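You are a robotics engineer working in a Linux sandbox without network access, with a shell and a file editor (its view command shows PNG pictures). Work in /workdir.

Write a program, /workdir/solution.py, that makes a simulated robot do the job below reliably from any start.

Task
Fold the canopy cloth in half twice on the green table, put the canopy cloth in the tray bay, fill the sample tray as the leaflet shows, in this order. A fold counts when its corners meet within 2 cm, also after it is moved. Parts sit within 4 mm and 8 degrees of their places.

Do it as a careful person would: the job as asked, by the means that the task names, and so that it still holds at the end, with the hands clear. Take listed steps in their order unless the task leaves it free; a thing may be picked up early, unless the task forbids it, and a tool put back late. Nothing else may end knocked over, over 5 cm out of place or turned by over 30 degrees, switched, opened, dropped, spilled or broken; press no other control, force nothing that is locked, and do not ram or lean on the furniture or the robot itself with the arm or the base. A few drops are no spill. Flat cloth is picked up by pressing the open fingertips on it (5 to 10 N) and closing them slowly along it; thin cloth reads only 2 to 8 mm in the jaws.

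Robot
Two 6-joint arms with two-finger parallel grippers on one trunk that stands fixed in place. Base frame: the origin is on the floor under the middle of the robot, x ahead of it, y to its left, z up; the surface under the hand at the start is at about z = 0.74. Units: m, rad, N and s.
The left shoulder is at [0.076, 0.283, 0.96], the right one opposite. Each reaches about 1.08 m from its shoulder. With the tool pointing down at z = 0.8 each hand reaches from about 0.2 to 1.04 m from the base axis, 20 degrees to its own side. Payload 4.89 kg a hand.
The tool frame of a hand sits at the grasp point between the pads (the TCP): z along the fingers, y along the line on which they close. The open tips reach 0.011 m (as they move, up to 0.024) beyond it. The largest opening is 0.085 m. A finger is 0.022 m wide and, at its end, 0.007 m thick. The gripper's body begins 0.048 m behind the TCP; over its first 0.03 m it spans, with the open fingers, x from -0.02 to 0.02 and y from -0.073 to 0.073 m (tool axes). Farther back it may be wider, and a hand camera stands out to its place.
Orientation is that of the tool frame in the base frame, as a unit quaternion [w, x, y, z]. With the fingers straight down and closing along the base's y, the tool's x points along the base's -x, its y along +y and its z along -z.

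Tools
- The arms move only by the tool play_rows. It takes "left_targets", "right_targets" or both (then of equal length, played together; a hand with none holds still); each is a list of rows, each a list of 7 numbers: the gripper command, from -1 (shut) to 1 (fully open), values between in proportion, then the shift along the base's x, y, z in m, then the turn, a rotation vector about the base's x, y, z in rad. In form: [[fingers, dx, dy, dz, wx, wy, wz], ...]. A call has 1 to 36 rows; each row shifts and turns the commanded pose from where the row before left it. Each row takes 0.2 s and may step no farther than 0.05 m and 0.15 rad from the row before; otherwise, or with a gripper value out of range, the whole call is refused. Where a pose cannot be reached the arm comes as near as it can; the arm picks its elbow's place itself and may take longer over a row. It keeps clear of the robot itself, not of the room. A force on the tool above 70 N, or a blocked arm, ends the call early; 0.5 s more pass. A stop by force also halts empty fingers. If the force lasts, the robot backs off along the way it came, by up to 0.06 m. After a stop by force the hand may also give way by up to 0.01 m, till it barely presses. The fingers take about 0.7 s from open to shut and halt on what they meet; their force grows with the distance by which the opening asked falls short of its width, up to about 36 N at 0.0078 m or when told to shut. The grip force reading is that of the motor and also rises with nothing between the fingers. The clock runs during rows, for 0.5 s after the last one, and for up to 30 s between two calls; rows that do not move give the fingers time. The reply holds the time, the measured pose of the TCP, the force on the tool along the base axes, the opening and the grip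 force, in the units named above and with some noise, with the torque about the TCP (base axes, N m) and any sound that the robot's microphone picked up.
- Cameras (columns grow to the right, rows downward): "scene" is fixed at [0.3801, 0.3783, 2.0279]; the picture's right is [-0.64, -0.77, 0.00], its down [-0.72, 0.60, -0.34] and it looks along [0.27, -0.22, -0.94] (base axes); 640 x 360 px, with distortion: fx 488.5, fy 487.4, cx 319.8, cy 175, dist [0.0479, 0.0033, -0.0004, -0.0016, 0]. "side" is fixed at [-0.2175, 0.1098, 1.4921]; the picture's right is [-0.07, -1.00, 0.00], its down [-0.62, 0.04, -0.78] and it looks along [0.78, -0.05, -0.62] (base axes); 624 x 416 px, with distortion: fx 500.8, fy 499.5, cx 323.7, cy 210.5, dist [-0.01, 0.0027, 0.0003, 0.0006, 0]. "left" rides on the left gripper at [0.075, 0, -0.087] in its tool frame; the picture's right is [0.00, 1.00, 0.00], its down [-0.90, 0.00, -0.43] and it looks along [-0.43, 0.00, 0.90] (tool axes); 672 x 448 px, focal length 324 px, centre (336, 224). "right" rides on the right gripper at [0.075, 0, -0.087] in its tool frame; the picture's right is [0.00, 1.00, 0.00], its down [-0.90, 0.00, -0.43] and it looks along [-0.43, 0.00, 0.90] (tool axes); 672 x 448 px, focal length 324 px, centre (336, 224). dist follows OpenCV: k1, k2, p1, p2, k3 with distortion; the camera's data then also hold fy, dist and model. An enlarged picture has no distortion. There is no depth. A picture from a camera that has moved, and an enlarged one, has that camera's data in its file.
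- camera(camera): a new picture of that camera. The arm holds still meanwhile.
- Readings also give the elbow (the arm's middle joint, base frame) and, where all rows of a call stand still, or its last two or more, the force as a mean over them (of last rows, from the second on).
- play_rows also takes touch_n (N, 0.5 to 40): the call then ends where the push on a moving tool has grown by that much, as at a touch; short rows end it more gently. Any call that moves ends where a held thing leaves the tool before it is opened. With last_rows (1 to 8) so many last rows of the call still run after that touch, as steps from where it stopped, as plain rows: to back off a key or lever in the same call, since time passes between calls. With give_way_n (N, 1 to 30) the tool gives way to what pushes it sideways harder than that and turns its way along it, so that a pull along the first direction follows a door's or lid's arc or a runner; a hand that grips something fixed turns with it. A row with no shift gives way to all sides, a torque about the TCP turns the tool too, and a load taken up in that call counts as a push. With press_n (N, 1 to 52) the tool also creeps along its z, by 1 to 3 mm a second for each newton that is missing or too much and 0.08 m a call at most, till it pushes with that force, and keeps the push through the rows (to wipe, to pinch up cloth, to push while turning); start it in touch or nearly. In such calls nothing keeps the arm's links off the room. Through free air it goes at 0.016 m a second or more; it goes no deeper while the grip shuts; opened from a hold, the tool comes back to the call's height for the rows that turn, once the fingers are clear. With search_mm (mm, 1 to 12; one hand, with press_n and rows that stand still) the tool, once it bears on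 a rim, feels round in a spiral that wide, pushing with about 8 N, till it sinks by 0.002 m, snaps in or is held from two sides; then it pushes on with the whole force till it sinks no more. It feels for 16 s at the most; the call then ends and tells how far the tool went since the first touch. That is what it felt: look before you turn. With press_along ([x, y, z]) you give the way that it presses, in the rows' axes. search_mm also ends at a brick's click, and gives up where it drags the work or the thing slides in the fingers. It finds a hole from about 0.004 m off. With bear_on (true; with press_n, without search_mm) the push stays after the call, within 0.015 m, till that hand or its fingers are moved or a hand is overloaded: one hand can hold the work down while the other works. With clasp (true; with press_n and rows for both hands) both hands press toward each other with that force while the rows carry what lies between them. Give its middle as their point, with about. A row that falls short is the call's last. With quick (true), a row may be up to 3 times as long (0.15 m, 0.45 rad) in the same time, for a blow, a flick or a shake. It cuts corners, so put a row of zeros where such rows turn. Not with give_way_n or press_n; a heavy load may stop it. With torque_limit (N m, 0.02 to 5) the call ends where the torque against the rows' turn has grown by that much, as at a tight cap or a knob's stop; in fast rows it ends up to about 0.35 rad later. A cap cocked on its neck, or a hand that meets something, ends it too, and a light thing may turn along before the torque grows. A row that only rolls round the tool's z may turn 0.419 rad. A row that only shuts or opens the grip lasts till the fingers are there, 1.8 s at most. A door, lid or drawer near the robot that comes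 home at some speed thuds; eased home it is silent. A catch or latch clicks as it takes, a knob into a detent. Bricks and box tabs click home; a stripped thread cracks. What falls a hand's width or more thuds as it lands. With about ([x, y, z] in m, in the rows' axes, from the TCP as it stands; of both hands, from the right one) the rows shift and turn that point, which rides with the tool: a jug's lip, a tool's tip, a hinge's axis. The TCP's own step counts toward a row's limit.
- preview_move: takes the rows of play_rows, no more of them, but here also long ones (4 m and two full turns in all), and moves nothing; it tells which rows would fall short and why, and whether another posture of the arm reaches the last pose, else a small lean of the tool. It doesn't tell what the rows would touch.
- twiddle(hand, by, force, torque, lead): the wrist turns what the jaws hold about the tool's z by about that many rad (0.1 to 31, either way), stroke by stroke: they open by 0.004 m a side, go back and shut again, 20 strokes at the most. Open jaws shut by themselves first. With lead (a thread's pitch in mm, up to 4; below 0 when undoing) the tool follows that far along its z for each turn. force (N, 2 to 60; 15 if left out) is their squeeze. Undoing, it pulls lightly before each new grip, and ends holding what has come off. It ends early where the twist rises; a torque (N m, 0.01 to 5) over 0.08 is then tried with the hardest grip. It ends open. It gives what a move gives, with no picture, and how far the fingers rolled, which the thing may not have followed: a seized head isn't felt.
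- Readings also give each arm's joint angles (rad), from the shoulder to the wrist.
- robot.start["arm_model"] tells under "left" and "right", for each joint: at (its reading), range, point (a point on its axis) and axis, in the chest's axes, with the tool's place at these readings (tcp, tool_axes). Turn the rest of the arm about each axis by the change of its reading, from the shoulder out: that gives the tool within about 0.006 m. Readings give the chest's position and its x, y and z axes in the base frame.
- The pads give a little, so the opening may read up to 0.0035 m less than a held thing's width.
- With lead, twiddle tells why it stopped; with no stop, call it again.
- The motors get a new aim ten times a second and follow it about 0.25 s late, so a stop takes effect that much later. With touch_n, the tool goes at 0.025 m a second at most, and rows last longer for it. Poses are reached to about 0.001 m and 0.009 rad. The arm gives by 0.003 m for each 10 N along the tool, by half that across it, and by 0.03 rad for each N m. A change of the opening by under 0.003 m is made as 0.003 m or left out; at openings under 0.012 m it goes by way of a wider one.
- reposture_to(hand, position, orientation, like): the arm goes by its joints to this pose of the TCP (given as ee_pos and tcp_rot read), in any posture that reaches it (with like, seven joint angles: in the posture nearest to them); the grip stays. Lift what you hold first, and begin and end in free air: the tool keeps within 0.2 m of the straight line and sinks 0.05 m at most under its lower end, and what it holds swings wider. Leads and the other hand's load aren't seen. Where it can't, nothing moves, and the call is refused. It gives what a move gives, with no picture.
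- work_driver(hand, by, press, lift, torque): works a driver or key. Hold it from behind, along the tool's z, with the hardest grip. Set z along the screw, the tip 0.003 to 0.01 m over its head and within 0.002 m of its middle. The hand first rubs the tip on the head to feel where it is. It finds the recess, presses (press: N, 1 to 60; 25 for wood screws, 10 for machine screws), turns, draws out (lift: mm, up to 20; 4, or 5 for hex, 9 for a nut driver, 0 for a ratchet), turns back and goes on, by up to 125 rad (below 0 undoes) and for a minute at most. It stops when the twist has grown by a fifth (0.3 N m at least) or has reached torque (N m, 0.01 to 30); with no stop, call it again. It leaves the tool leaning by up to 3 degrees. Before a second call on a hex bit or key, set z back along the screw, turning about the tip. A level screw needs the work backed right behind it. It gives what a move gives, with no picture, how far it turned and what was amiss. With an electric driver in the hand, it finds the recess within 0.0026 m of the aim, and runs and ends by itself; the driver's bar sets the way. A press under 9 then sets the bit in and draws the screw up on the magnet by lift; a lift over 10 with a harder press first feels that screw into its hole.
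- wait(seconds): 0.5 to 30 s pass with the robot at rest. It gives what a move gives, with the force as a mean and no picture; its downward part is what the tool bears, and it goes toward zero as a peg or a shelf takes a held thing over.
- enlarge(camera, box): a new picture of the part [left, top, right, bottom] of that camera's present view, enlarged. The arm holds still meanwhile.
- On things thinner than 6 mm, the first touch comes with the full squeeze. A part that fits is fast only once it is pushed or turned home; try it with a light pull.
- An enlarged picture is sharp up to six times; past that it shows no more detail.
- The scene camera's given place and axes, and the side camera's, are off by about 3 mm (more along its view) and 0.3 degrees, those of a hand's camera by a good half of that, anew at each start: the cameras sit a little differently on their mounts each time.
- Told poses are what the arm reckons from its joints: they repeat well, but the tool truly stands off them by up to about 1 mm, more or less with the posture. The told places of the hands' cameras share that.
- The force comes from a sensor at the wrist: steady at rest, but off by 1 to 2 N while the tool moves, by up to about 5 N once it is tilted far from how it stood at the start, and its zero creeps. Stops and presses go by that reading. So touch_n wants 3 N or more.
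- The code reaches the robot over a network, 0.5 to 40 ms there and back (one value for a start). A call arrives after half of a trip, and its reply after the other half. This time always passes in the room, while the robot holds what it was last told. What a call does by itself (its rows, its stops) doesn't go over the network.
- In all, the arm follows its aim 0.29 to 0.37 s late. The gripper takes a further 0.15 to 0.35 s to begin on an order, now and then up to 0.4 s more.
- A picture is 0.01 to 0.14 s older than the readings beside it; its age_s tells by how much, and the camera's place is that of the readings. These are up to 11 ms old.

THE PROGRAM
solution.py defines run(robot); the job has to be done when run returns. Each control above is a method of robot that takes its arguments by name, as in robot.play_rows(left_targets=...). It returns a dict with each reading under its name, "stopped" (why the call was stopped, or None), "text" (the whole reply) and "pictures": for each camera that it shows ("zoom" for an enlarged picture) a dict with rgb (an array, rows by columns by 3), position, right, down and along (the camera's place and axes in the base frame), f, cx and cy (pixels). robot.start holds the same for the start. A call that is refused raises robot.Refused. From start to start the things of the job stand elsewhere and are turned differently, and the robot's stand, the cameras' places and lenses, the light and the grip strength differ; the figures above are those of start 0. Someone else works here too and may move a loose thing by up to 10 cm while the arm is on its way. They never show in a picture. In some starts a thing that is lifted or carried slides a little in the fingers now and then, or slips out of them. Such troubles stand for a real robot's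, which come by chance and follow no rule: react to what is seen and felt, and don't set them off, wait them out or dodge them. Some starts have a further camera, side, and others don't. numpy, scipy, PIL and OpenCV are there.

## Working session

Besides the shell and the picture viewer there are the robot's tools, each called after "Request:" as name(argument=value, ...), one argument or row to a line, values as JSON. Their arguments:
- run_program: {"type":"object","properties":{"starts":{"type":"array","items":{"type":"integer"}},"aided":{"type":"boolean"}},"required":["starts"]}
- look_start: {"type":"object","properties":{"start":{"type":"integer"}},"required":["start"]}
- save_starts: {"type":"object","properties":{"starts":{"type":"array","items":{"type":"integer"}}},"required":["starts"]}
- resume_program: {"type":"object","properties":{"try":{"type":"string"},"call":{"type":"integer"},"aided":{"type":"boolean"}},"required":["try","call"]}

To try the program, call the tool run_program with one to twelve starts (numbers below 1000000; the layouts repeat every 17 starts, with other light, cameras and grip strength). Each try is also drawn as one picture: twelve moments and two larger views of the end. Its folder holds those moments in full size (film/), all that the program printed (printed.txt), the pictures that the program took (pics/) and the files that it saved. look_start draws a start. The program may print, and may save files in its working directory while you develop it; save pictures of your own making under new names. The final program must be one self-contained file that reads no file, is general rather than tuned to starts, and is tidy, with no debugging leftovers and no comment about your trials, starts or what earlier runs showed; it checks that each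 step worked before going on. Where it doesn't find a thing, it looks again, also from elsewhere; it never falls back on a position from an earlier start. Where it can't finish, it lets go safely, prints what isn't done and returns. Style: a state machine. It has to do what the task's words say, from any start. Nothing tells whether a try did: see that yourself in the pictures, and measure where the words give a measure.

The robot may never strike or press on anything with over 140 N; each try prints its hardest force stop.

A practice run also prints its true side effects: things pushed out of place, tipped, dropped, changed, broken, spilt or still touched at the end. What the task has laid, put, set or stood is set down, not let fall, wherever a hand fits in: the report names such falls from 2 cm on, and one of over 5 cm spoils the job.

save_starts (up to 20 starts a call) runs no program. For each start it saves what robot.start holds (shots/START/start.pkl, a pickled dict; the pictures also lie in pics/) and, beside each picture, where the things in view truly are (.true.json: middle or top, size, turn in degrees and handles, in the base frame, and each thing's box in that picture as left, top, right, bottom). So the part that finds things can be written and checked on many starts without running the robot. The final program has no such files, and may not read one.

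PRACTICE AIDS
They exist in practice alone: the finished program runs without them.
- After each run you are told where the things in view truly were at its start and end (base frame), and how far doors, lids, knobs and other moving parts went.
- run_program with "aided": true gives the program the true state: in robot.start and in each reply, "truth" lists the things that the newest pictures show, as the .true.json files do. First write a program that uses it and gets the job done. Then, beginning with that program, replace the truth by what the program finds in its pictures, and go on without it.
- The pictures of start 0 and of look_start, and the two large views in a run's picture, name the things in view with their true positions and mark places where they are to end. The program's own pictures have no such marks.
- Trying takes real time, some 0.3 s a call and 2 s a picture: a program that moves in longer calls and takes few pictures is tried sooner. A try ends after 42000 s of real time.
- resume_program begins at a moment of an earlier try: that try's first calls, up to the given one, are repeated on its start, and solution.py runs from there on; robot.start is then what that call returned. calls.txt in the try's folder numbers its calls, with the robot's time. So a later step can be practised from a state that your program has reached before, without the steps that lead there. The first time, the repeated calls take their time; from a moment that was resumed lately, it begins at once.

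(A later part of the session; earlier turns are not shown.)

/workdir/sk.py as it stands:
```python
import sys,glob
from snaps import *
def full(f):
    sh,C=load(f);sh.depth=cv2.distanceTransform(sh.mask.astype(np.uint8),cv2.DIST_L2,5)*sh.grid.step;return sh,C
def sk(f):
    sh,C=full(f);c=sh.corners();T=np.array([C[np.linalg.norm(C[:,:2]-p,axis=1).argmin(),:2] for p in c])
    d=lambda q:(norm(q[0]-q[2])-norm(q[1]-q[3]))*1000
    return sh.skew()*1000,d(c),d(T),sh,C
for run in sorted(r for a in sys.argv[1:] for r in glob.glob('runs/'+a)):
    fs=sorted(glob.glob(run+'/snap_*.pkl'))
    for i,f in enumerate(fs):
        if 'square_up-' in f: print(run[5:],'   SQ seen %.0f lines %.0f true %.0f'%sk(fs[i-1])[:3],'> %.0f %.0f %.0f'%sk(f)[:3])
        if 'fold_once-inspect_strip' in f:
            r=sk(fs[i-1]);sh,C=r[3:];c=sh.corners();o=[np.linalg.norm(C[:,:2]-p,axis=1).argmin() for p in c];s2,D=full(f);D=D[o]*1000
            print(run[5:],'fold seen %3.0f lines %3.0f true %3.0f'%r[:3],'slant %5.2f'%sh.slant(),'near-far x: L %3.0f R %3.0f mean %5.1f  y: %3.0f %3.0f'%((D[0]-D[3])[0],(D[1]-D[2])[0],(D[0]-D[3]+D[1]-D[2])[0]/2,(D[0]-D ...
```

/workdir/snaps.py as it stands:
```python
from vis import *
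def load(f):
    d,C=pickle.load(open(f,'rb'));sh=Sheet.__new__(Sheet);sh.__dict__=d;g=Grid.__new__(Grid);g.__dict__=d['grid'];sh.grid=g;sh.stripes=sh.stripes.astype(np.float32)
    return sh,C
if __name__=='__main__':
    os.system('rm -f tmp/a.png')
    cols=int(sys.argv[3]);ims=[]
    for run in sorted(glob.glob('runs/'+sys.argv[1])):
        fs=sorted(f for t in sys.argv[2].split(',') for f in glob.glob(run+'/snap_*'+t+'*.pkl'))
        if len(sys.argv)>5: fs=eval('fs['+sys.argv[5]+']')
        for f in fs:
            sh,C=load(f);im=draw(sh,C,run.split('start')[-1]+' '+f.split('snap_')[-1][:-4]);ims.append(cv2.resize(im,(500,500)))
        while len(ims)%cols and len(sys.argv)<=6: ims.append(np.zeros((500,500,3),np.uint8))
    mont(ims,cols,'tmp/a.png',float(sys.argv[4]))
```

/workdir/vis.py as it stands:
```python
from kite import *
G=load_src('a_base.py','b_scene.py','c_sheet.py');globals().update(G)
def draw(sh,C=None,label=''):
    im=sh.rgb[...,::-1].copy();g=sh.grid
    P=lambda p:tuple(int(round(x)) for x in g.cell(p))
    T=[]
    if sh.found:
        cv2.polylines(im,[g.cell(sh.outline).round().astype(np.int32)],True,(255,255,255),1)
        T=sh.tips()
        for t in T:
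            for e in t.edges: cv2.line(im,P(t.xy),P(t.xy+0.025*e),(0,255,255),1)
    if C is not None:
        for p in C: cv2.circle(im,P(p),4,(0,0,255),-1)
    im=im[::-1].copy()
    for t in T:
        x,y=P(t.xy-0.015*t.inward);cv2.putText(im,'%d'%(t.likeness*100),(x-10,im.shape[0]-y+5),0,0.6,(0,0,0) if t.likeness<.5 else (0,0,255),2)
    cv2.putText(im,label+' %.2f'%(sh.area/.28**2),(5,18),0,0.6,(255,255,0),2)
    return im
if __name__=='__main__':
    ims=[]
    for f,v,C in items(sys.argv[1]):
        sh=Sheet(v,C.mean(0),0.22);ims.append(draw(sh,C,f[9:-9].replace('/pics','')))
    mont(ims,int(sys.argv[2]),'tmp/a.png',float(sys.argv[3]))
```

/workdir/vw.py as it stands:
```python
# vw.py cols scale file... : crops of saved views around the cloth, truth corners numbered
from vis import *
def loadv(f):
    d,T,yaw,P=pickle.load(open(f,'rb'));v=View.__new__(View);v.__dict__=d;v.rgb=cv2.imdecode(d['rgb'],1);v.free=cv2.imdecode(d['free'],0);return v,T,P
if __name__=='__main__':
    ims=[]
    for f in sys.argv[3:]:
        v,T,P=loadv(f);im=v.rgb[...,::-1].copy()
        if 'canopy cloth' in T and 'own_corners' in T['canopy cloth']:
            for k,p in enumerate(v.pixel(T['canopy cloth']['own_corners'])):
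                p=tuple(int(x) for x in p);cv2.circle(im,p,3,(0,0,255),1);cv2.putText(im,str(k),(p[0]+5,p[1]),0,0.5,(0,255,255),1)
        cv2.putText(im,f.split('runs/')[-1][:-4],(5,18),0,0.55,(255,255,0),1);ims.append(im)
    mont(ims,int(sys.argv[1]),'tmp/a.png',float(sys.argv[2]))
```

```bash
cd /workdir; python pk.py '047*' | grep -v "^   bring" | cut -c1-100; python sk.py '047*' | grep fold | cut -c1-150; python f1.py '047*'
```

```text
047_start714
   fold_again-inspect_pac   0,  0,  3    -5,  8,  5    -2,  1, 12   max 12 xy 9 sides [144. 137. 138
   bend_corners-inspect_e  -4,  7, -7    -5,  3,-16    -3, 17,-12   max 21 xy 17 sides [141. 110. 14
   stow-inspect_bay         5,  6, 11   -63,103, -9   -58,102,  0   max 121 xy 120 sides [183. 156. 
   stow-inspect_bay        -5,  6, 15   -46, 97,-34   -41, 96,-26   max 112 xy 107 sides [ 98. 142. 
047_start717
   fold_again-inspect_pac  -1, -5,  1     1,  1,  0     0, -7, 12   max 14 xy 8 sides [142. 142. 139
   bend_corners-inspect_e   1,  5,  1     1,  6,-10     0, 16,  2   max 16 xy 16 sides [141. 138. 14
   stow-inspect_bay         2, -1,  0     1,  8,  0     1, -1,  8   max 12 xy 9 sides [138. 146. 144
   stow-inspect_bay         1,  0,  0     0, 10,  0     0,  1,  6   max 10 xy 10 sides [135. 148. 14
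047_start719
   fold_again-inspect_pac  -2, -5,  9    -9,  6, 20    -7, -1, 17   max 22 xy 13 sides [143. 140. 13
   bend_corners-inspect_e  -2, 10, -1   -11, 25,-18    -8, 19, -9   max 32 xy 27 sides [141. 109. 14
   stow-inspect_bay        -1,  3,  6   -11, 22, 12    -4, 11,  9   max 27 xy 24 sides [134. 148. 14
   stow-inspect_bay        -1,  2,  5   -13, 24,  5    -4, 13,  5   max 27 xy 27 sides [135. 147. 14
047_start720
   fold_again-inspect_pac  -2, -1,  1    -3,  7,  2   -12,-10, 26   max 30 xy 19 sides [142. 140. 14
   bend_corners-inspect_e  -2,  1,  1    -2,  3, -9    -8, 27, 10   max 31 xy 28 sides [141. 105. 14
   stow-inspect_bay       -70, 55, -5   -59, 51, -6   -21, 40, 12   max 89 xy 89 sides [140. 161. 15
   stow-inspect_bay       -77, 51, -6   -68, 46, -5   -22, 55,  8   max 92 xy 92 sides [140. 150. 15
047_start721
   fold_again-inspect_pac  11,-10,  2     8,  3, 12    18,-11,  9   max 22 xy 21 sides [144. 139. 14
   bend_corners-inspect_e   9,  8,  1     8, 20,-11    18, 20,  0   max 26 xy 26 sides [142. 113. 14
   stow-inspect_bay         9, -4,  0    12, 11,  6    19, -1,  1   max 19 xy 19 sides [145. 146. 14
   stow-inspect_bay        10, -3,  0    10, 13,  5    19,  2,  1   max 19 xy 19 sides [144. 147. 14
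047_start722
   fold_again-inspect_pac  26,-15, -4    29, -6,  1    31,-19,  1   max 36 xy 36 sides [143. 140. 14
   bend_corners-inspect_e  27, -6, 10    36,  1,  3    37,  4, 12   max 39 xy 37 sides [144. 114. 14
   stow-inspect_bay        29,-11, -4    38, -7, -1    41,-16,  0   max 44 xy 44 sides [146. 148. 14
   stow-inspect_bay        29, -8, -3    39, -4, -2    41,-11, -2   max 42 xy 42 sides [148. 149. 14
047_start723
   fold_again-inspect_pac  -7, -5,  1    -6, -5,  1     1, -3, 11   max 12 xy 8 sides [143. 142. 144
   bend_corners-inspect_e  -7,  0,  1    -2,  1, -3     4, 10, -5   max 16 xy 14 sides [144. 102. 14
   stow-inspect_bay        -7,  2,  2     2,  1,  0     6,  4,  8   max 14 xy 13 sides [145. 146. 14
   stow-inspect_bay        -7,  1,  1     4,  1,  0     5,  8,  4   max 14 xy 13 sides [144. 147. 14
047_start725
   fold_again-inspect_pac   0,  0,  1    -3,  4,  0     1, -4,  5   max 10 xy 8 sides [143. 144. 146
   bend_corners-inspect_e   0,  3,  0     0, -5, -2     3,  9,  0   max 14 xy 14 sides [144. 109. 14
   stow-inspect_bay        24, 26,  2    15, 31, -1    24, 24,  6   max 35 xy 35 sides [139. 145. 14
   stow-inspect_bay        24, 28, -1    13, 28, -1    26, 27,  0   max 37 xy 37 sides [140. 143. 14
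047_start727
   fold_again-inspect_pac   1,  5,  1    -1,  6,  1    -5,  1,  6   max 8 xy 7 sides [142. 142. 140.
   bend_corners-inspect_e  -5,  3,-12    -3,  4,-11    -8, 15, -3   max 17 xy 17 sides [142. 111. 14
   stow-inspect_bay        -1,  6,  0    -2,  8,  0    -6, -1,  4   max 10 xy 9 sides [142. 146. 146
   stow-inspect_bay        -2,  6,  0    -2,  8,  0    -3, -1,  5   max 10 xy 9 sides [144. 146. 146
047_start728
   fold_again-inspect_pac  -1, -4,  1     3, -2,  1     1, -4,  6   max 7 xy 4 sides [145. 136. 143.
   bend_corners-inspect_e  -4,  1,  2     0, -2, -9    -2, 10, -6   max 12 xy 12 sides [143. 117. 14
   stow-inspect_bay        -2, -1,  1     4,  9,  0     1,  5,  3   max 11 xy 11 sides [146. 146. 14
   stow-inspect_bay        -2, -1,  1     3,  9,  0     0,  7,  4   max 11 xy 11 sides [145. 147. 14
047_start730
   fold_again-inspect_pac   4, -6,  1     0, -4,  3     1,-10, 13   max 16 xy 10 sides [143. 141. 14
   bend_corners-inspect_e   0,  1,  1     2,  4, -4     2, 14, -2   max 14 xy 14 sides [141. 104. 14
   stow-inspect_bay         4, -2,  0     2,  3,  2     5, -4, 13   max 14 xy 7 sides [145. 147. 145
   stow-inspect_bay         2, -2,  0     4,  0,  1     1,  3,  6   max 7 xy 5 sides [144. 146. 146.
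fold_again-inspect_pac      2.6, -4.2,  1.5    1.3,  1.6,  4.2    2.5, -6.1, 10.7  11
bring_to_edge-inspect_      2.1, -1.6,  3.0    2.5,  4.9,  1.8    3.0,  1.9, 11.4  22
bend_corners-inspect_e      1.2,  3.0, -0.3    2.2,  5.5, -8.2    3.2, 14.6, -1.2  11
stow-inspect_bay           -1.6,  7.2,  1.1   -5.3, 21.5, -1.3    1.4, 16.5,  3.4  22
047_start714 fold seen   3 lines   4 true  -6 slant  0.12 near-far x: L   1 R  -0 mean   0.7  y:   4  -3 [288. 140. 282. 141.]
047_start717 fold seen   2 lines  -7 true  -2 slant  0.05 near-far x: L  -4 R -10 mean  -6.7  y:  -1  -1 [290. 128. 280. 143.]
047_start719 fold seen   4 lines   1 true  -0 slant  0.04 near-far x: L  -6 R -10 mean  -7.8  y:   7   0 [283. 139. 282. 141.]
047_start720 fold seen   0 lines  14 true   3 slant  0.03 near-far x: L   4 R   1 mean   2.5  y:  -3   2 [283. 140. 281. 142.]
047_start721 fold seen  -2 lines -15 true  -3 slant  0.08 near-far x: L  -7 R -13 mean  -9.9  y:   9 -13 [283. 141. 282. 141.]
047_start722 fold seen  -2 lines -26 true   0 slant  0.00 near-far x: L  -4 R -17 mean -10.6  y:   1 -24 [293. 146. 281. 140.]
047_start723 fold seen   2 lines  -2 true   1 slant  0.03 near-far x: L   6 R  -8 mean  -1.4  y:  10   6 [284. 138. 281. 144.]
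047_start725 fold seen  -1 lines  17 true  -9 slant -0.05 near-far x: L  20 R   2 mean  11.0  y:   8  -1 [277. 142. 289. 141.]
047_start727 fold seen   2 lines  15 true   1 slant -0.09 near-far x: L   4 R   6 mean   5.0  y:  -6   1 [290. 139. 279. 140.]
047_start728 fold seen   0 lines -11 true  -0 slant  0.02 near-far x: L   1 R  -4 mean  -1.1  y:  -0   2 [286. 140. 283. 142.]
047_start730 fold seen   0 lines  -7 true  -1 slant  0.03 near-far x: L   1 R  -5 mean  -2.1  y:   5  -4 [287. 141. 281. 141.]
047_start714 slant 0.13 lean 0.0 0.2 w 11.9 11.9 err   0   0 | draw L  16  14 R  13  27 | shear  -2  -5 >   0   0 | strip L  -1, -4 R   0,  3
047_start717 slant 0.06 lean 0.0 0.2 w 12.0 11.5 err   2   0 | draw L  14  12 R  24  22 | shear  -4   0 >   2   5 | strip L   4,  1 R  10,  1
047_start719 slant 0.04 lean 0.0 0.4 w 11.2 11.2 err  -1   4 | draw L  16  15 R  32  23 | shear   1  -2 >   3   0 | strip L   6, -7 R  10,  0
047_start720 slant 0.05 lean 0.0 0.0 w 12.0 12.0 err   2   1 | draw L  14  13 R  15  14 | shear   4   0 >   4  -1 | strip L  -4,  3 R  -1, -2
047_start721 slant 0.06 lean 0.0 0.2 w 11.7 12.1 err  -1   2 | draw L  15  13 R  15  22 | shear  -2  -1 >   1   4 | strip L   7, -9 R  13, 12
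047_start722 slant 0.01 lean 0.0 0.2 w 11.2 12.0 err   0  -3 | draw L  15  14 R  14  22 | shear  -3   3 >   0  12 | strip L   4, -1 R  17, 24
047_start723 slant 0.03 lean 0.0 0.2 w 12.7 12.5 err  -2   1 | draw L  16  13 R  17  12 | shear  -3   4 >  -5   0 | strip L  -6,-10 R   8, -6
047_start725 slant-0.06 lean 0.0 0.0 w 11.5 12.0 err  -1   0 | draw L  15  12 R  14  15 | shear  -8  -3 >  -6  -2 | strip L -20, -8 R  -2,  1
047_start727 slant-0.09 lean 0.0 0.0 w 12.2 12.2 err   1   0 | draw L  15  14 R  16  15 | shear   5  -1 >   5  -1 | strip L  -4,  6 R  -6, -1
047_start728 slant 0.02 lean 0.0 0.2 w 10.8 11.2 err   0   0 | draw L  13  14 R  17  14 | shear   0   0 >  -1   2 | strip L  -2,  0 R   3, -2
047_start730 slant 0.03 lean 0.0 0.3 w 12.3 11.5 err   0   2 | draw L  14  14 R  16  20 | shear  -2  -1 >  -2   1 | strip L  -1, -5 R   5,  4
```

```bash
cd /workdir && grep -A50 "STATE bend_corners" runs/047_start714/notes.txt | cut -c1-170
```

```text
310 660 STATE bend_corners 
311 664 l [ -25. -315.   26.] F[-1. -0.  0.] w21.5 []
312 667 l [ -25. -330.   -3.] F[-1.  0.  2.] w22.0 ['touch_n']
313 668 l [ -25. -331.   47.] F[-1.  0. -0.] w21.5 []
314 669 l [ -58. -315.   27.] F[-1.  0.  0.] w21.5 []
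315 671 l [ -59. -330.   -2.] F[-1. -0.  2.] w22.0 ['touch_n']
316 673 l [ -58. -332.   47.] F[-1.  0. -0.] w21.5 []
316 673 STATE inspect_edge 
317 677 l [   1. -269.  247.] F[ 0. -0. -1.] w85.3 []
318 677 SNAP bend_corners-inspect_edge [[-72, -332, -23], [-68, -339, -30], [-67, -335, -39], [-69, -349, -35]] top18 pairs[10, 10, 21] area0.20 sides [141. 110. 145. 106
318 677 STATE bring_to_edge 
319 679 l [  -1. -286.   30.] F[ 0. -0. -0.] w75.1 []
320 682 l [  -2. -286.    2.] F[ 0. -0.  2.] w75.7 ['touch_n']
321 683 l [   1. -267.    2.] F[-0. -1.  3.] w75.7 ['press_n', 'press_along']
322 684 l [   2. -267.  101.] F[ 0. -0. -1.] w75.1 []
322 684 STATE inspect_edge 
323 686 l [  -0. -272.  247.] F[ 0. -0. -0.] w85.3 []
324 686 SNAP bring_to_edge-inspect_edge [[-74, -337, -5], [-69, -341, -8], [-67, -345, -18], [-67, -351, -10]] top18 pairs[7, 10, 16] area0.26 sides [143. 143. 143. 134.]
324 686 STATE stow 
325 689 l [ 221. -159.  246.] F[-0.  0. -0.] w85.3 []
326 689 FRONT -0.3322365965662935 0.14161259 0.02280578 -0.016102761030197144
327 693 l [ -18. -366.  130.] F[-2.  0.  0.] w85.3 []
329 695 l [ -18. -364.    2.] F[-4. -0.  2.] w85.3 []
330 697 l [ -18. -323.    0.] F[-4. -0.  1.] w85.3 []
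331 699 l [ -19. -324.   38.] F[-4. -0.  1.] w85.3 []
332 702 l [ -19. -336.   -1.] F[-4. -0.  1.] w8.1 []
333 702     [[-72, -338, -5], [-70, -343, -4], [-66, -355, -10], [-67, -356, 0]] top18 pairs[5, 10, 20]
334 708 l [209.  52. 192.] F[-2. -0. -0.] w2.0 []
335 708     [[101, 28, 1], [91, 23, 9], [178, 17, 189], [161, 30, 203]] top210 pairs[14, 25, 211]
336 714 l [208. -63.  18.] F[-3.  0.  1.] w2.0 []
337 714     [[98, 21, 12], [93, 15, 24], [160, -83, 16], [157, -80, 27]] top42 pairs[12, 14, 121]
338 715 l [207. -58.  24.] F[-3. -0.  0.] w15.9 []
339 715     [[98, 22, 15], [93, 15, 26], [162, -82, 10], [158, -79, 23]] top40 pairs[14, 14, 122]
340 717 l [207. -88. 124.] F[-3. -0.  1.] w15.9 []
341 717     [[98, 22, 15], [93, 16, 26], [161, -81, 6], [156, -80, 15]] top41 pairs[10, 13, 121]
341 717 STATE inspect_bay 
342 722 l [229.  -5. 246.] F[ 0. -0. -0.] w85.3 []
343 722 SNAP stow-inspect_bay [[98, 22, 15], [93, 16, 26], [161, -81, 6], [156, -80, 15]] top41 pairs[10, 13, 121] area0.29 sides [183. 156. 155. 112.] flaws 
344 725 l [152. -11.  27.] F[ 0. -0. -0.] w0.0 []
345 727 l [147. -16.   7.] F[0. 0. 1.] w0.0 ['touch_n']
346 728 l [153.   8.  26.] F[ 0. -0. -1.] w0.0 []
347 730 l [147.   5.   7.] F[-0. -0.  1.] w0.0 ['touch_n']
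348 731 l [153.  33.  27.] F[ 0. -0.  0.] w0.0 []
349 733 l [147.  28.   7.] F[0. 0. 1.] w0.0 ['touch_n']
350 734 l [153.  28.  27.] F[-0. -0. -1.] w0.0 []
351 736 l [147.  24.   7.] F[0. 0. 1.] w0.0 ['touch_n']
352 737 l [147.  24.  77.] F[ 0. -0. -0.] w0.0 []
353 739 l [184.  17. 246.] F[ 0.  0. -0.] w84.7 []
354 739 SNAP stow-inspect_bay [[115, 15, 40], [120, 9, 55], [161, -82, 6], [156, -81, 14]] top55 pairs[9, 17, 112] area0.25 sides [ 98. 142. 164. 155.] flaws 
```

```bash
cd /workdir && for s in 719 722 717; do grep -A13 "STATE fold_once" runs/047_start$s/notes.txt | grep -v LAY | cut -c1-190; done; fs=""; for s in 714 717 719 721 722 723; do n=$(grep PINCHED runs/047_start$s/notes.txt | tail -1 | cut -d' ' -f1); fs="$fs $(printf 'runs/047_start%s/view_%03d_right.pkl' $s $((n-8))) $(printf 'runs/047_start%s/view_%03d_right.pkl' $s $n)"; done; python vw.py 4 0.62 $fs
```

```text
193 416 STATE fold_once 
194 420 l [-180. -166.  139.] F[1. 1. 0.] w36.0 r [  57. -156.  144.] F[ 2. -2.  3.] w36.5 []
195 420 CENTRE [ 0.  -0.3  0. ] lean [0. 0.] [[-194, -303, 1], [87, -290, 8], [73, -15, 7], [-204, -26, 1]] top10 pairs[275, 277, 393]
196 420 CENTRE [-0.3  7.   0. ] lean [-0.44  -0.017] [[-194, -303, 1], [87, -290, 8], [73, -15, 7], [-204, -26, 1]] top10 pairs[275, 277, 393]
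197 421 l [-179. -166.   15.] F[1. 0. 1.] w36.0 r [  56. -150.   18.] F[ 1. -2.  2.] w36.5 []
198 423 l [-179. -165.    1.] F[1. 0. 2.] w36.0 ['touch_n']
199 424 r [  55. -150.    6.] F[ 0. -2.  4.] w36.8 ['touch_n']
200 433 l [-179. -165.    2.] F[-0.  0.  7.] w11.2 r [  55. -149.    7.] F[ 1. -2.  7.] w11.2 ['press_n', 'press_along']
201 440 l [-179. -165.    1.] F[-0.  0.  3.] w1.6 r [  55. -149.    8.] F[ 1. -2.  4.] w1.9 []
202 441 l [-178. -165.   20.] F[ 0. -0. -0.] w1.6 r [  55. -150.   27.] F[ 1. -2.  2.] w1.6 []
204 441 PINCHED [[-190, -286, 1], [90, -257, 8], [80, -38, 8], [-197, -41, 1]] top36 pairs[219, 245, 366]
205 445 l [-171. -400.  149.] F[ 0.  1. -1.] w1.6 r [  61. -400.  150.] F[ 1. -3.  3.] w1.6 []
323 700 STATE fold_once 
324 704 l [-173. -170.  140.] F[-0. -0.  0.] w36.4 r [  66. -177.  140.] F[ 1. -0.  1.] w36.0 []
325 704 CENTRE [-0.1 -2.5  0. ] lean [0. 0.] [[-184, -314, 5], [-191, -32, 1], [87, -31, 1], [87, -309, 18]] top18 pairs[271, 278, 392]
326 704 CENTRE [0.1 2.6 0. ] lean [-0.16   0.005] [[-184, -314, 5], [-191, -32, 1], [87, -31, 1], [87, -309, 18]] top18 pairs[271, 278, 392]
327 706 l [-172. -172.   15.] F[-0.  0.  1.] w36.4 r [  65. -175.   16.] F[1. 1. 0.] w36.0 []
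328 707 l [-172. -173.    1.] F[0. 0. 1.] w36.7 ['touch_n']
329 709 r [  65. -175.    3.] F[0. 1. 2.] w36.0 ['touch_n']
330 716 l [-172. -173.    2.] F[ 1. -0.  6.] w11.2 r [  65. -174.    3.] F[-0.  2.  8.] w12.0 ['press_n', 'press_along']
331 718 l [-172. -173.    2.] F[0. 0. 2.] w1.9 r [  65. -175.    3.] F[0. 0. 3.] w1.9 []
332 719 l [-172. -173.   21.] F[ 0. -0.  0.] w1.9 r [  66. -175.   22.] F[0. 0. 0.] w1.9 []
334 719 PINCHED [[-187, -299, 8], [-190, -46, 1], [93, -53, 1], [83, -295, 17]] top34 pairs[243, 253, 373]
335 724 l [-174. -401.  149.] F[-0.  0.  1.] w1.9 r [  60. -400.  150.] F[2. 1. 0.] w1.9 []
287 653 STATE fold_once 
288 657 l [-184. -152.  140.] F[1. 2. 0.] w36.5 r [  50. -145.  141.] F[ 0.  1. -0.] w36.5 []
289 657 CENTRE [ 0.  -0.2  0. ] lean [0. 0.] [[-189, -296, 14], [86, -273, 1], [72, -6, 6], [-209, -14, 1]] top14 pairs[268, 276, 393]
290 657 CENTRE [-0.1  3.4  0. ] lean [-0.24  -0.009] [[-189, -296, 14], [86, -273, 1], [72, -6, 6], [-209, -14, 1]] top14 pairs[268, 276, 393]
291 659 l [-185. -153.   14.] F[0. 1. 0.] w36.5 r [  49. -140.   17.] F[0. 1. 0.] w36.5 []
292 660 l [-185. -153.    1.] F[1. 2. 1.] w36.5 ['touch_n']
293 662 r [  49. -140.    4.] F[-0.  1.  1.] w36.5 ['touch_n']
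294 665 l [-186. -152.    2.] F[-1.  0.  6.] w12.0 r [  48. -141.    4.] F[-1. -0.  8.] w11.5 ['press_n', 'press_along']
295 668 l [-185. -153.    2.] F[0. 1. 3.] w1.6 r [  49. -141.    4.] F[-0.  0.  3.] w1.6 []
296 669 l [-185. -152.   20.] F[0. 0. 0.] w1.6 r [  49. -141.   22.] F[ 0.  1. -0.] w1.6 []
298 669 PINCHED [[-189, -281, 13], [88, -248, 1], [81, -28, 8], [-201, -26, 1]] top30 pairs[220, 255, 369]
299 674 l [-169. -400.  150.] F[-0.  1.  0.] w1.6 r [  61. -400.  151.] F[0. 1. 0.] w1.6 []
```

View /workdir/tmp/a.png

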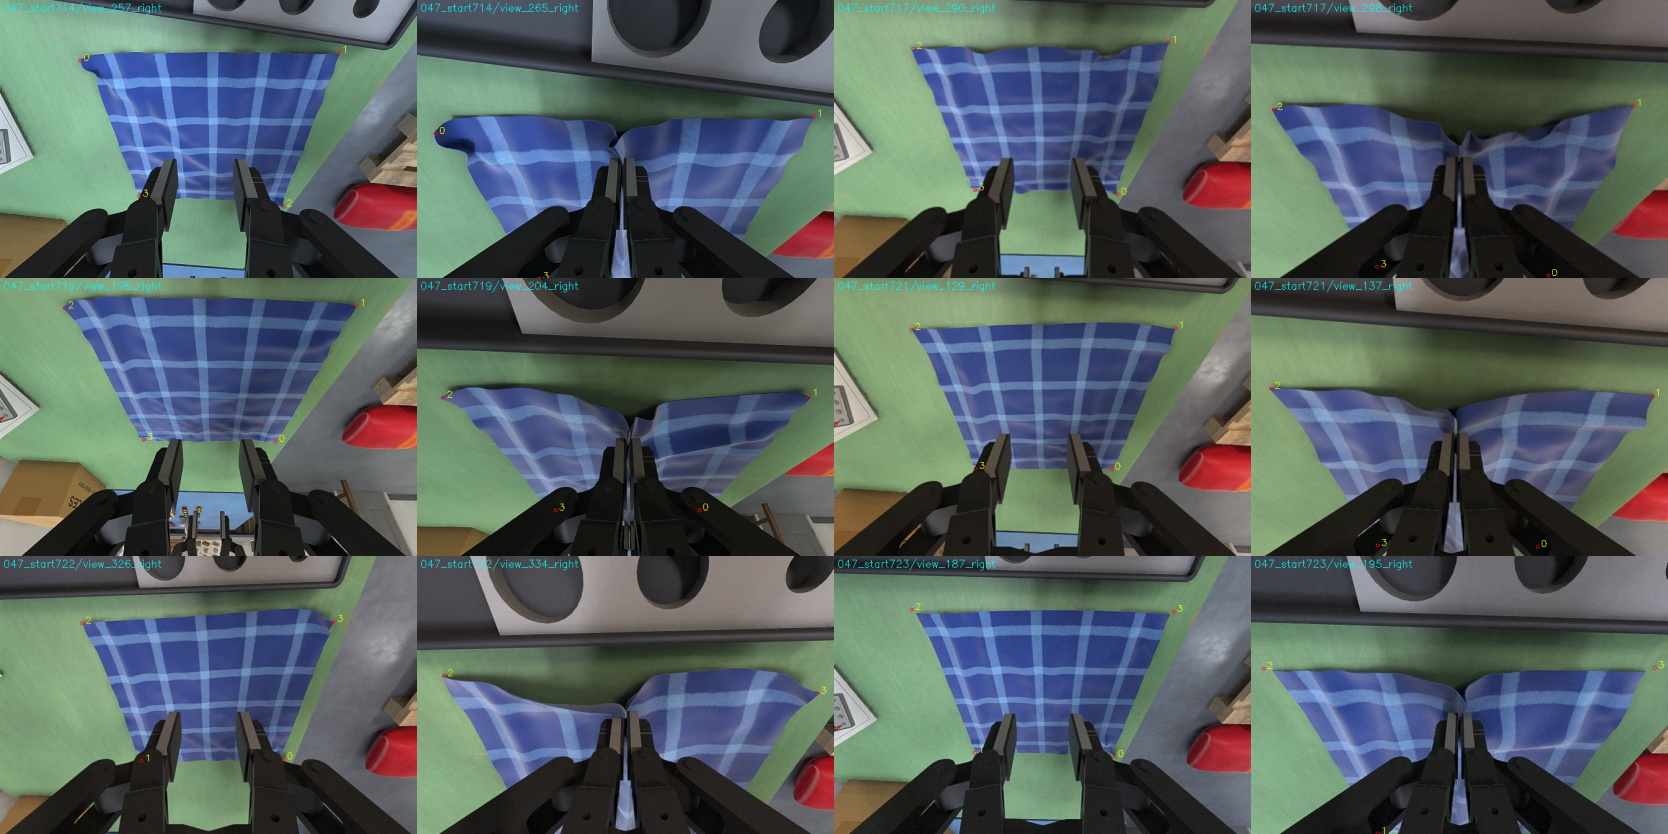

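```bash
cd /workdir; wc -l src/*.py
```

```text
   491 src/a_base.py
   261 src/b_scene.py
   208 src/c_sheet.py
   726 src/d_cloth.py
   133 src/dbg.py
   310 src/e_parts.py
   376 src/f_fill.py
   360 src/g_job.py
    37 src/x_carry.py
     2 src/x_cloth.py
    17 src/x_drop.py
    47 src/x_exp.py
    39 src/x_exp38.py
    31 src/x_exp44.py
    14 src/x_exp45.py
    10 src/x_look.py
     9 src/x_parts.py
    73 src/x_pinch.py
     2 src/x_res.py
    21 src/x_spread.py
  3167 total
```

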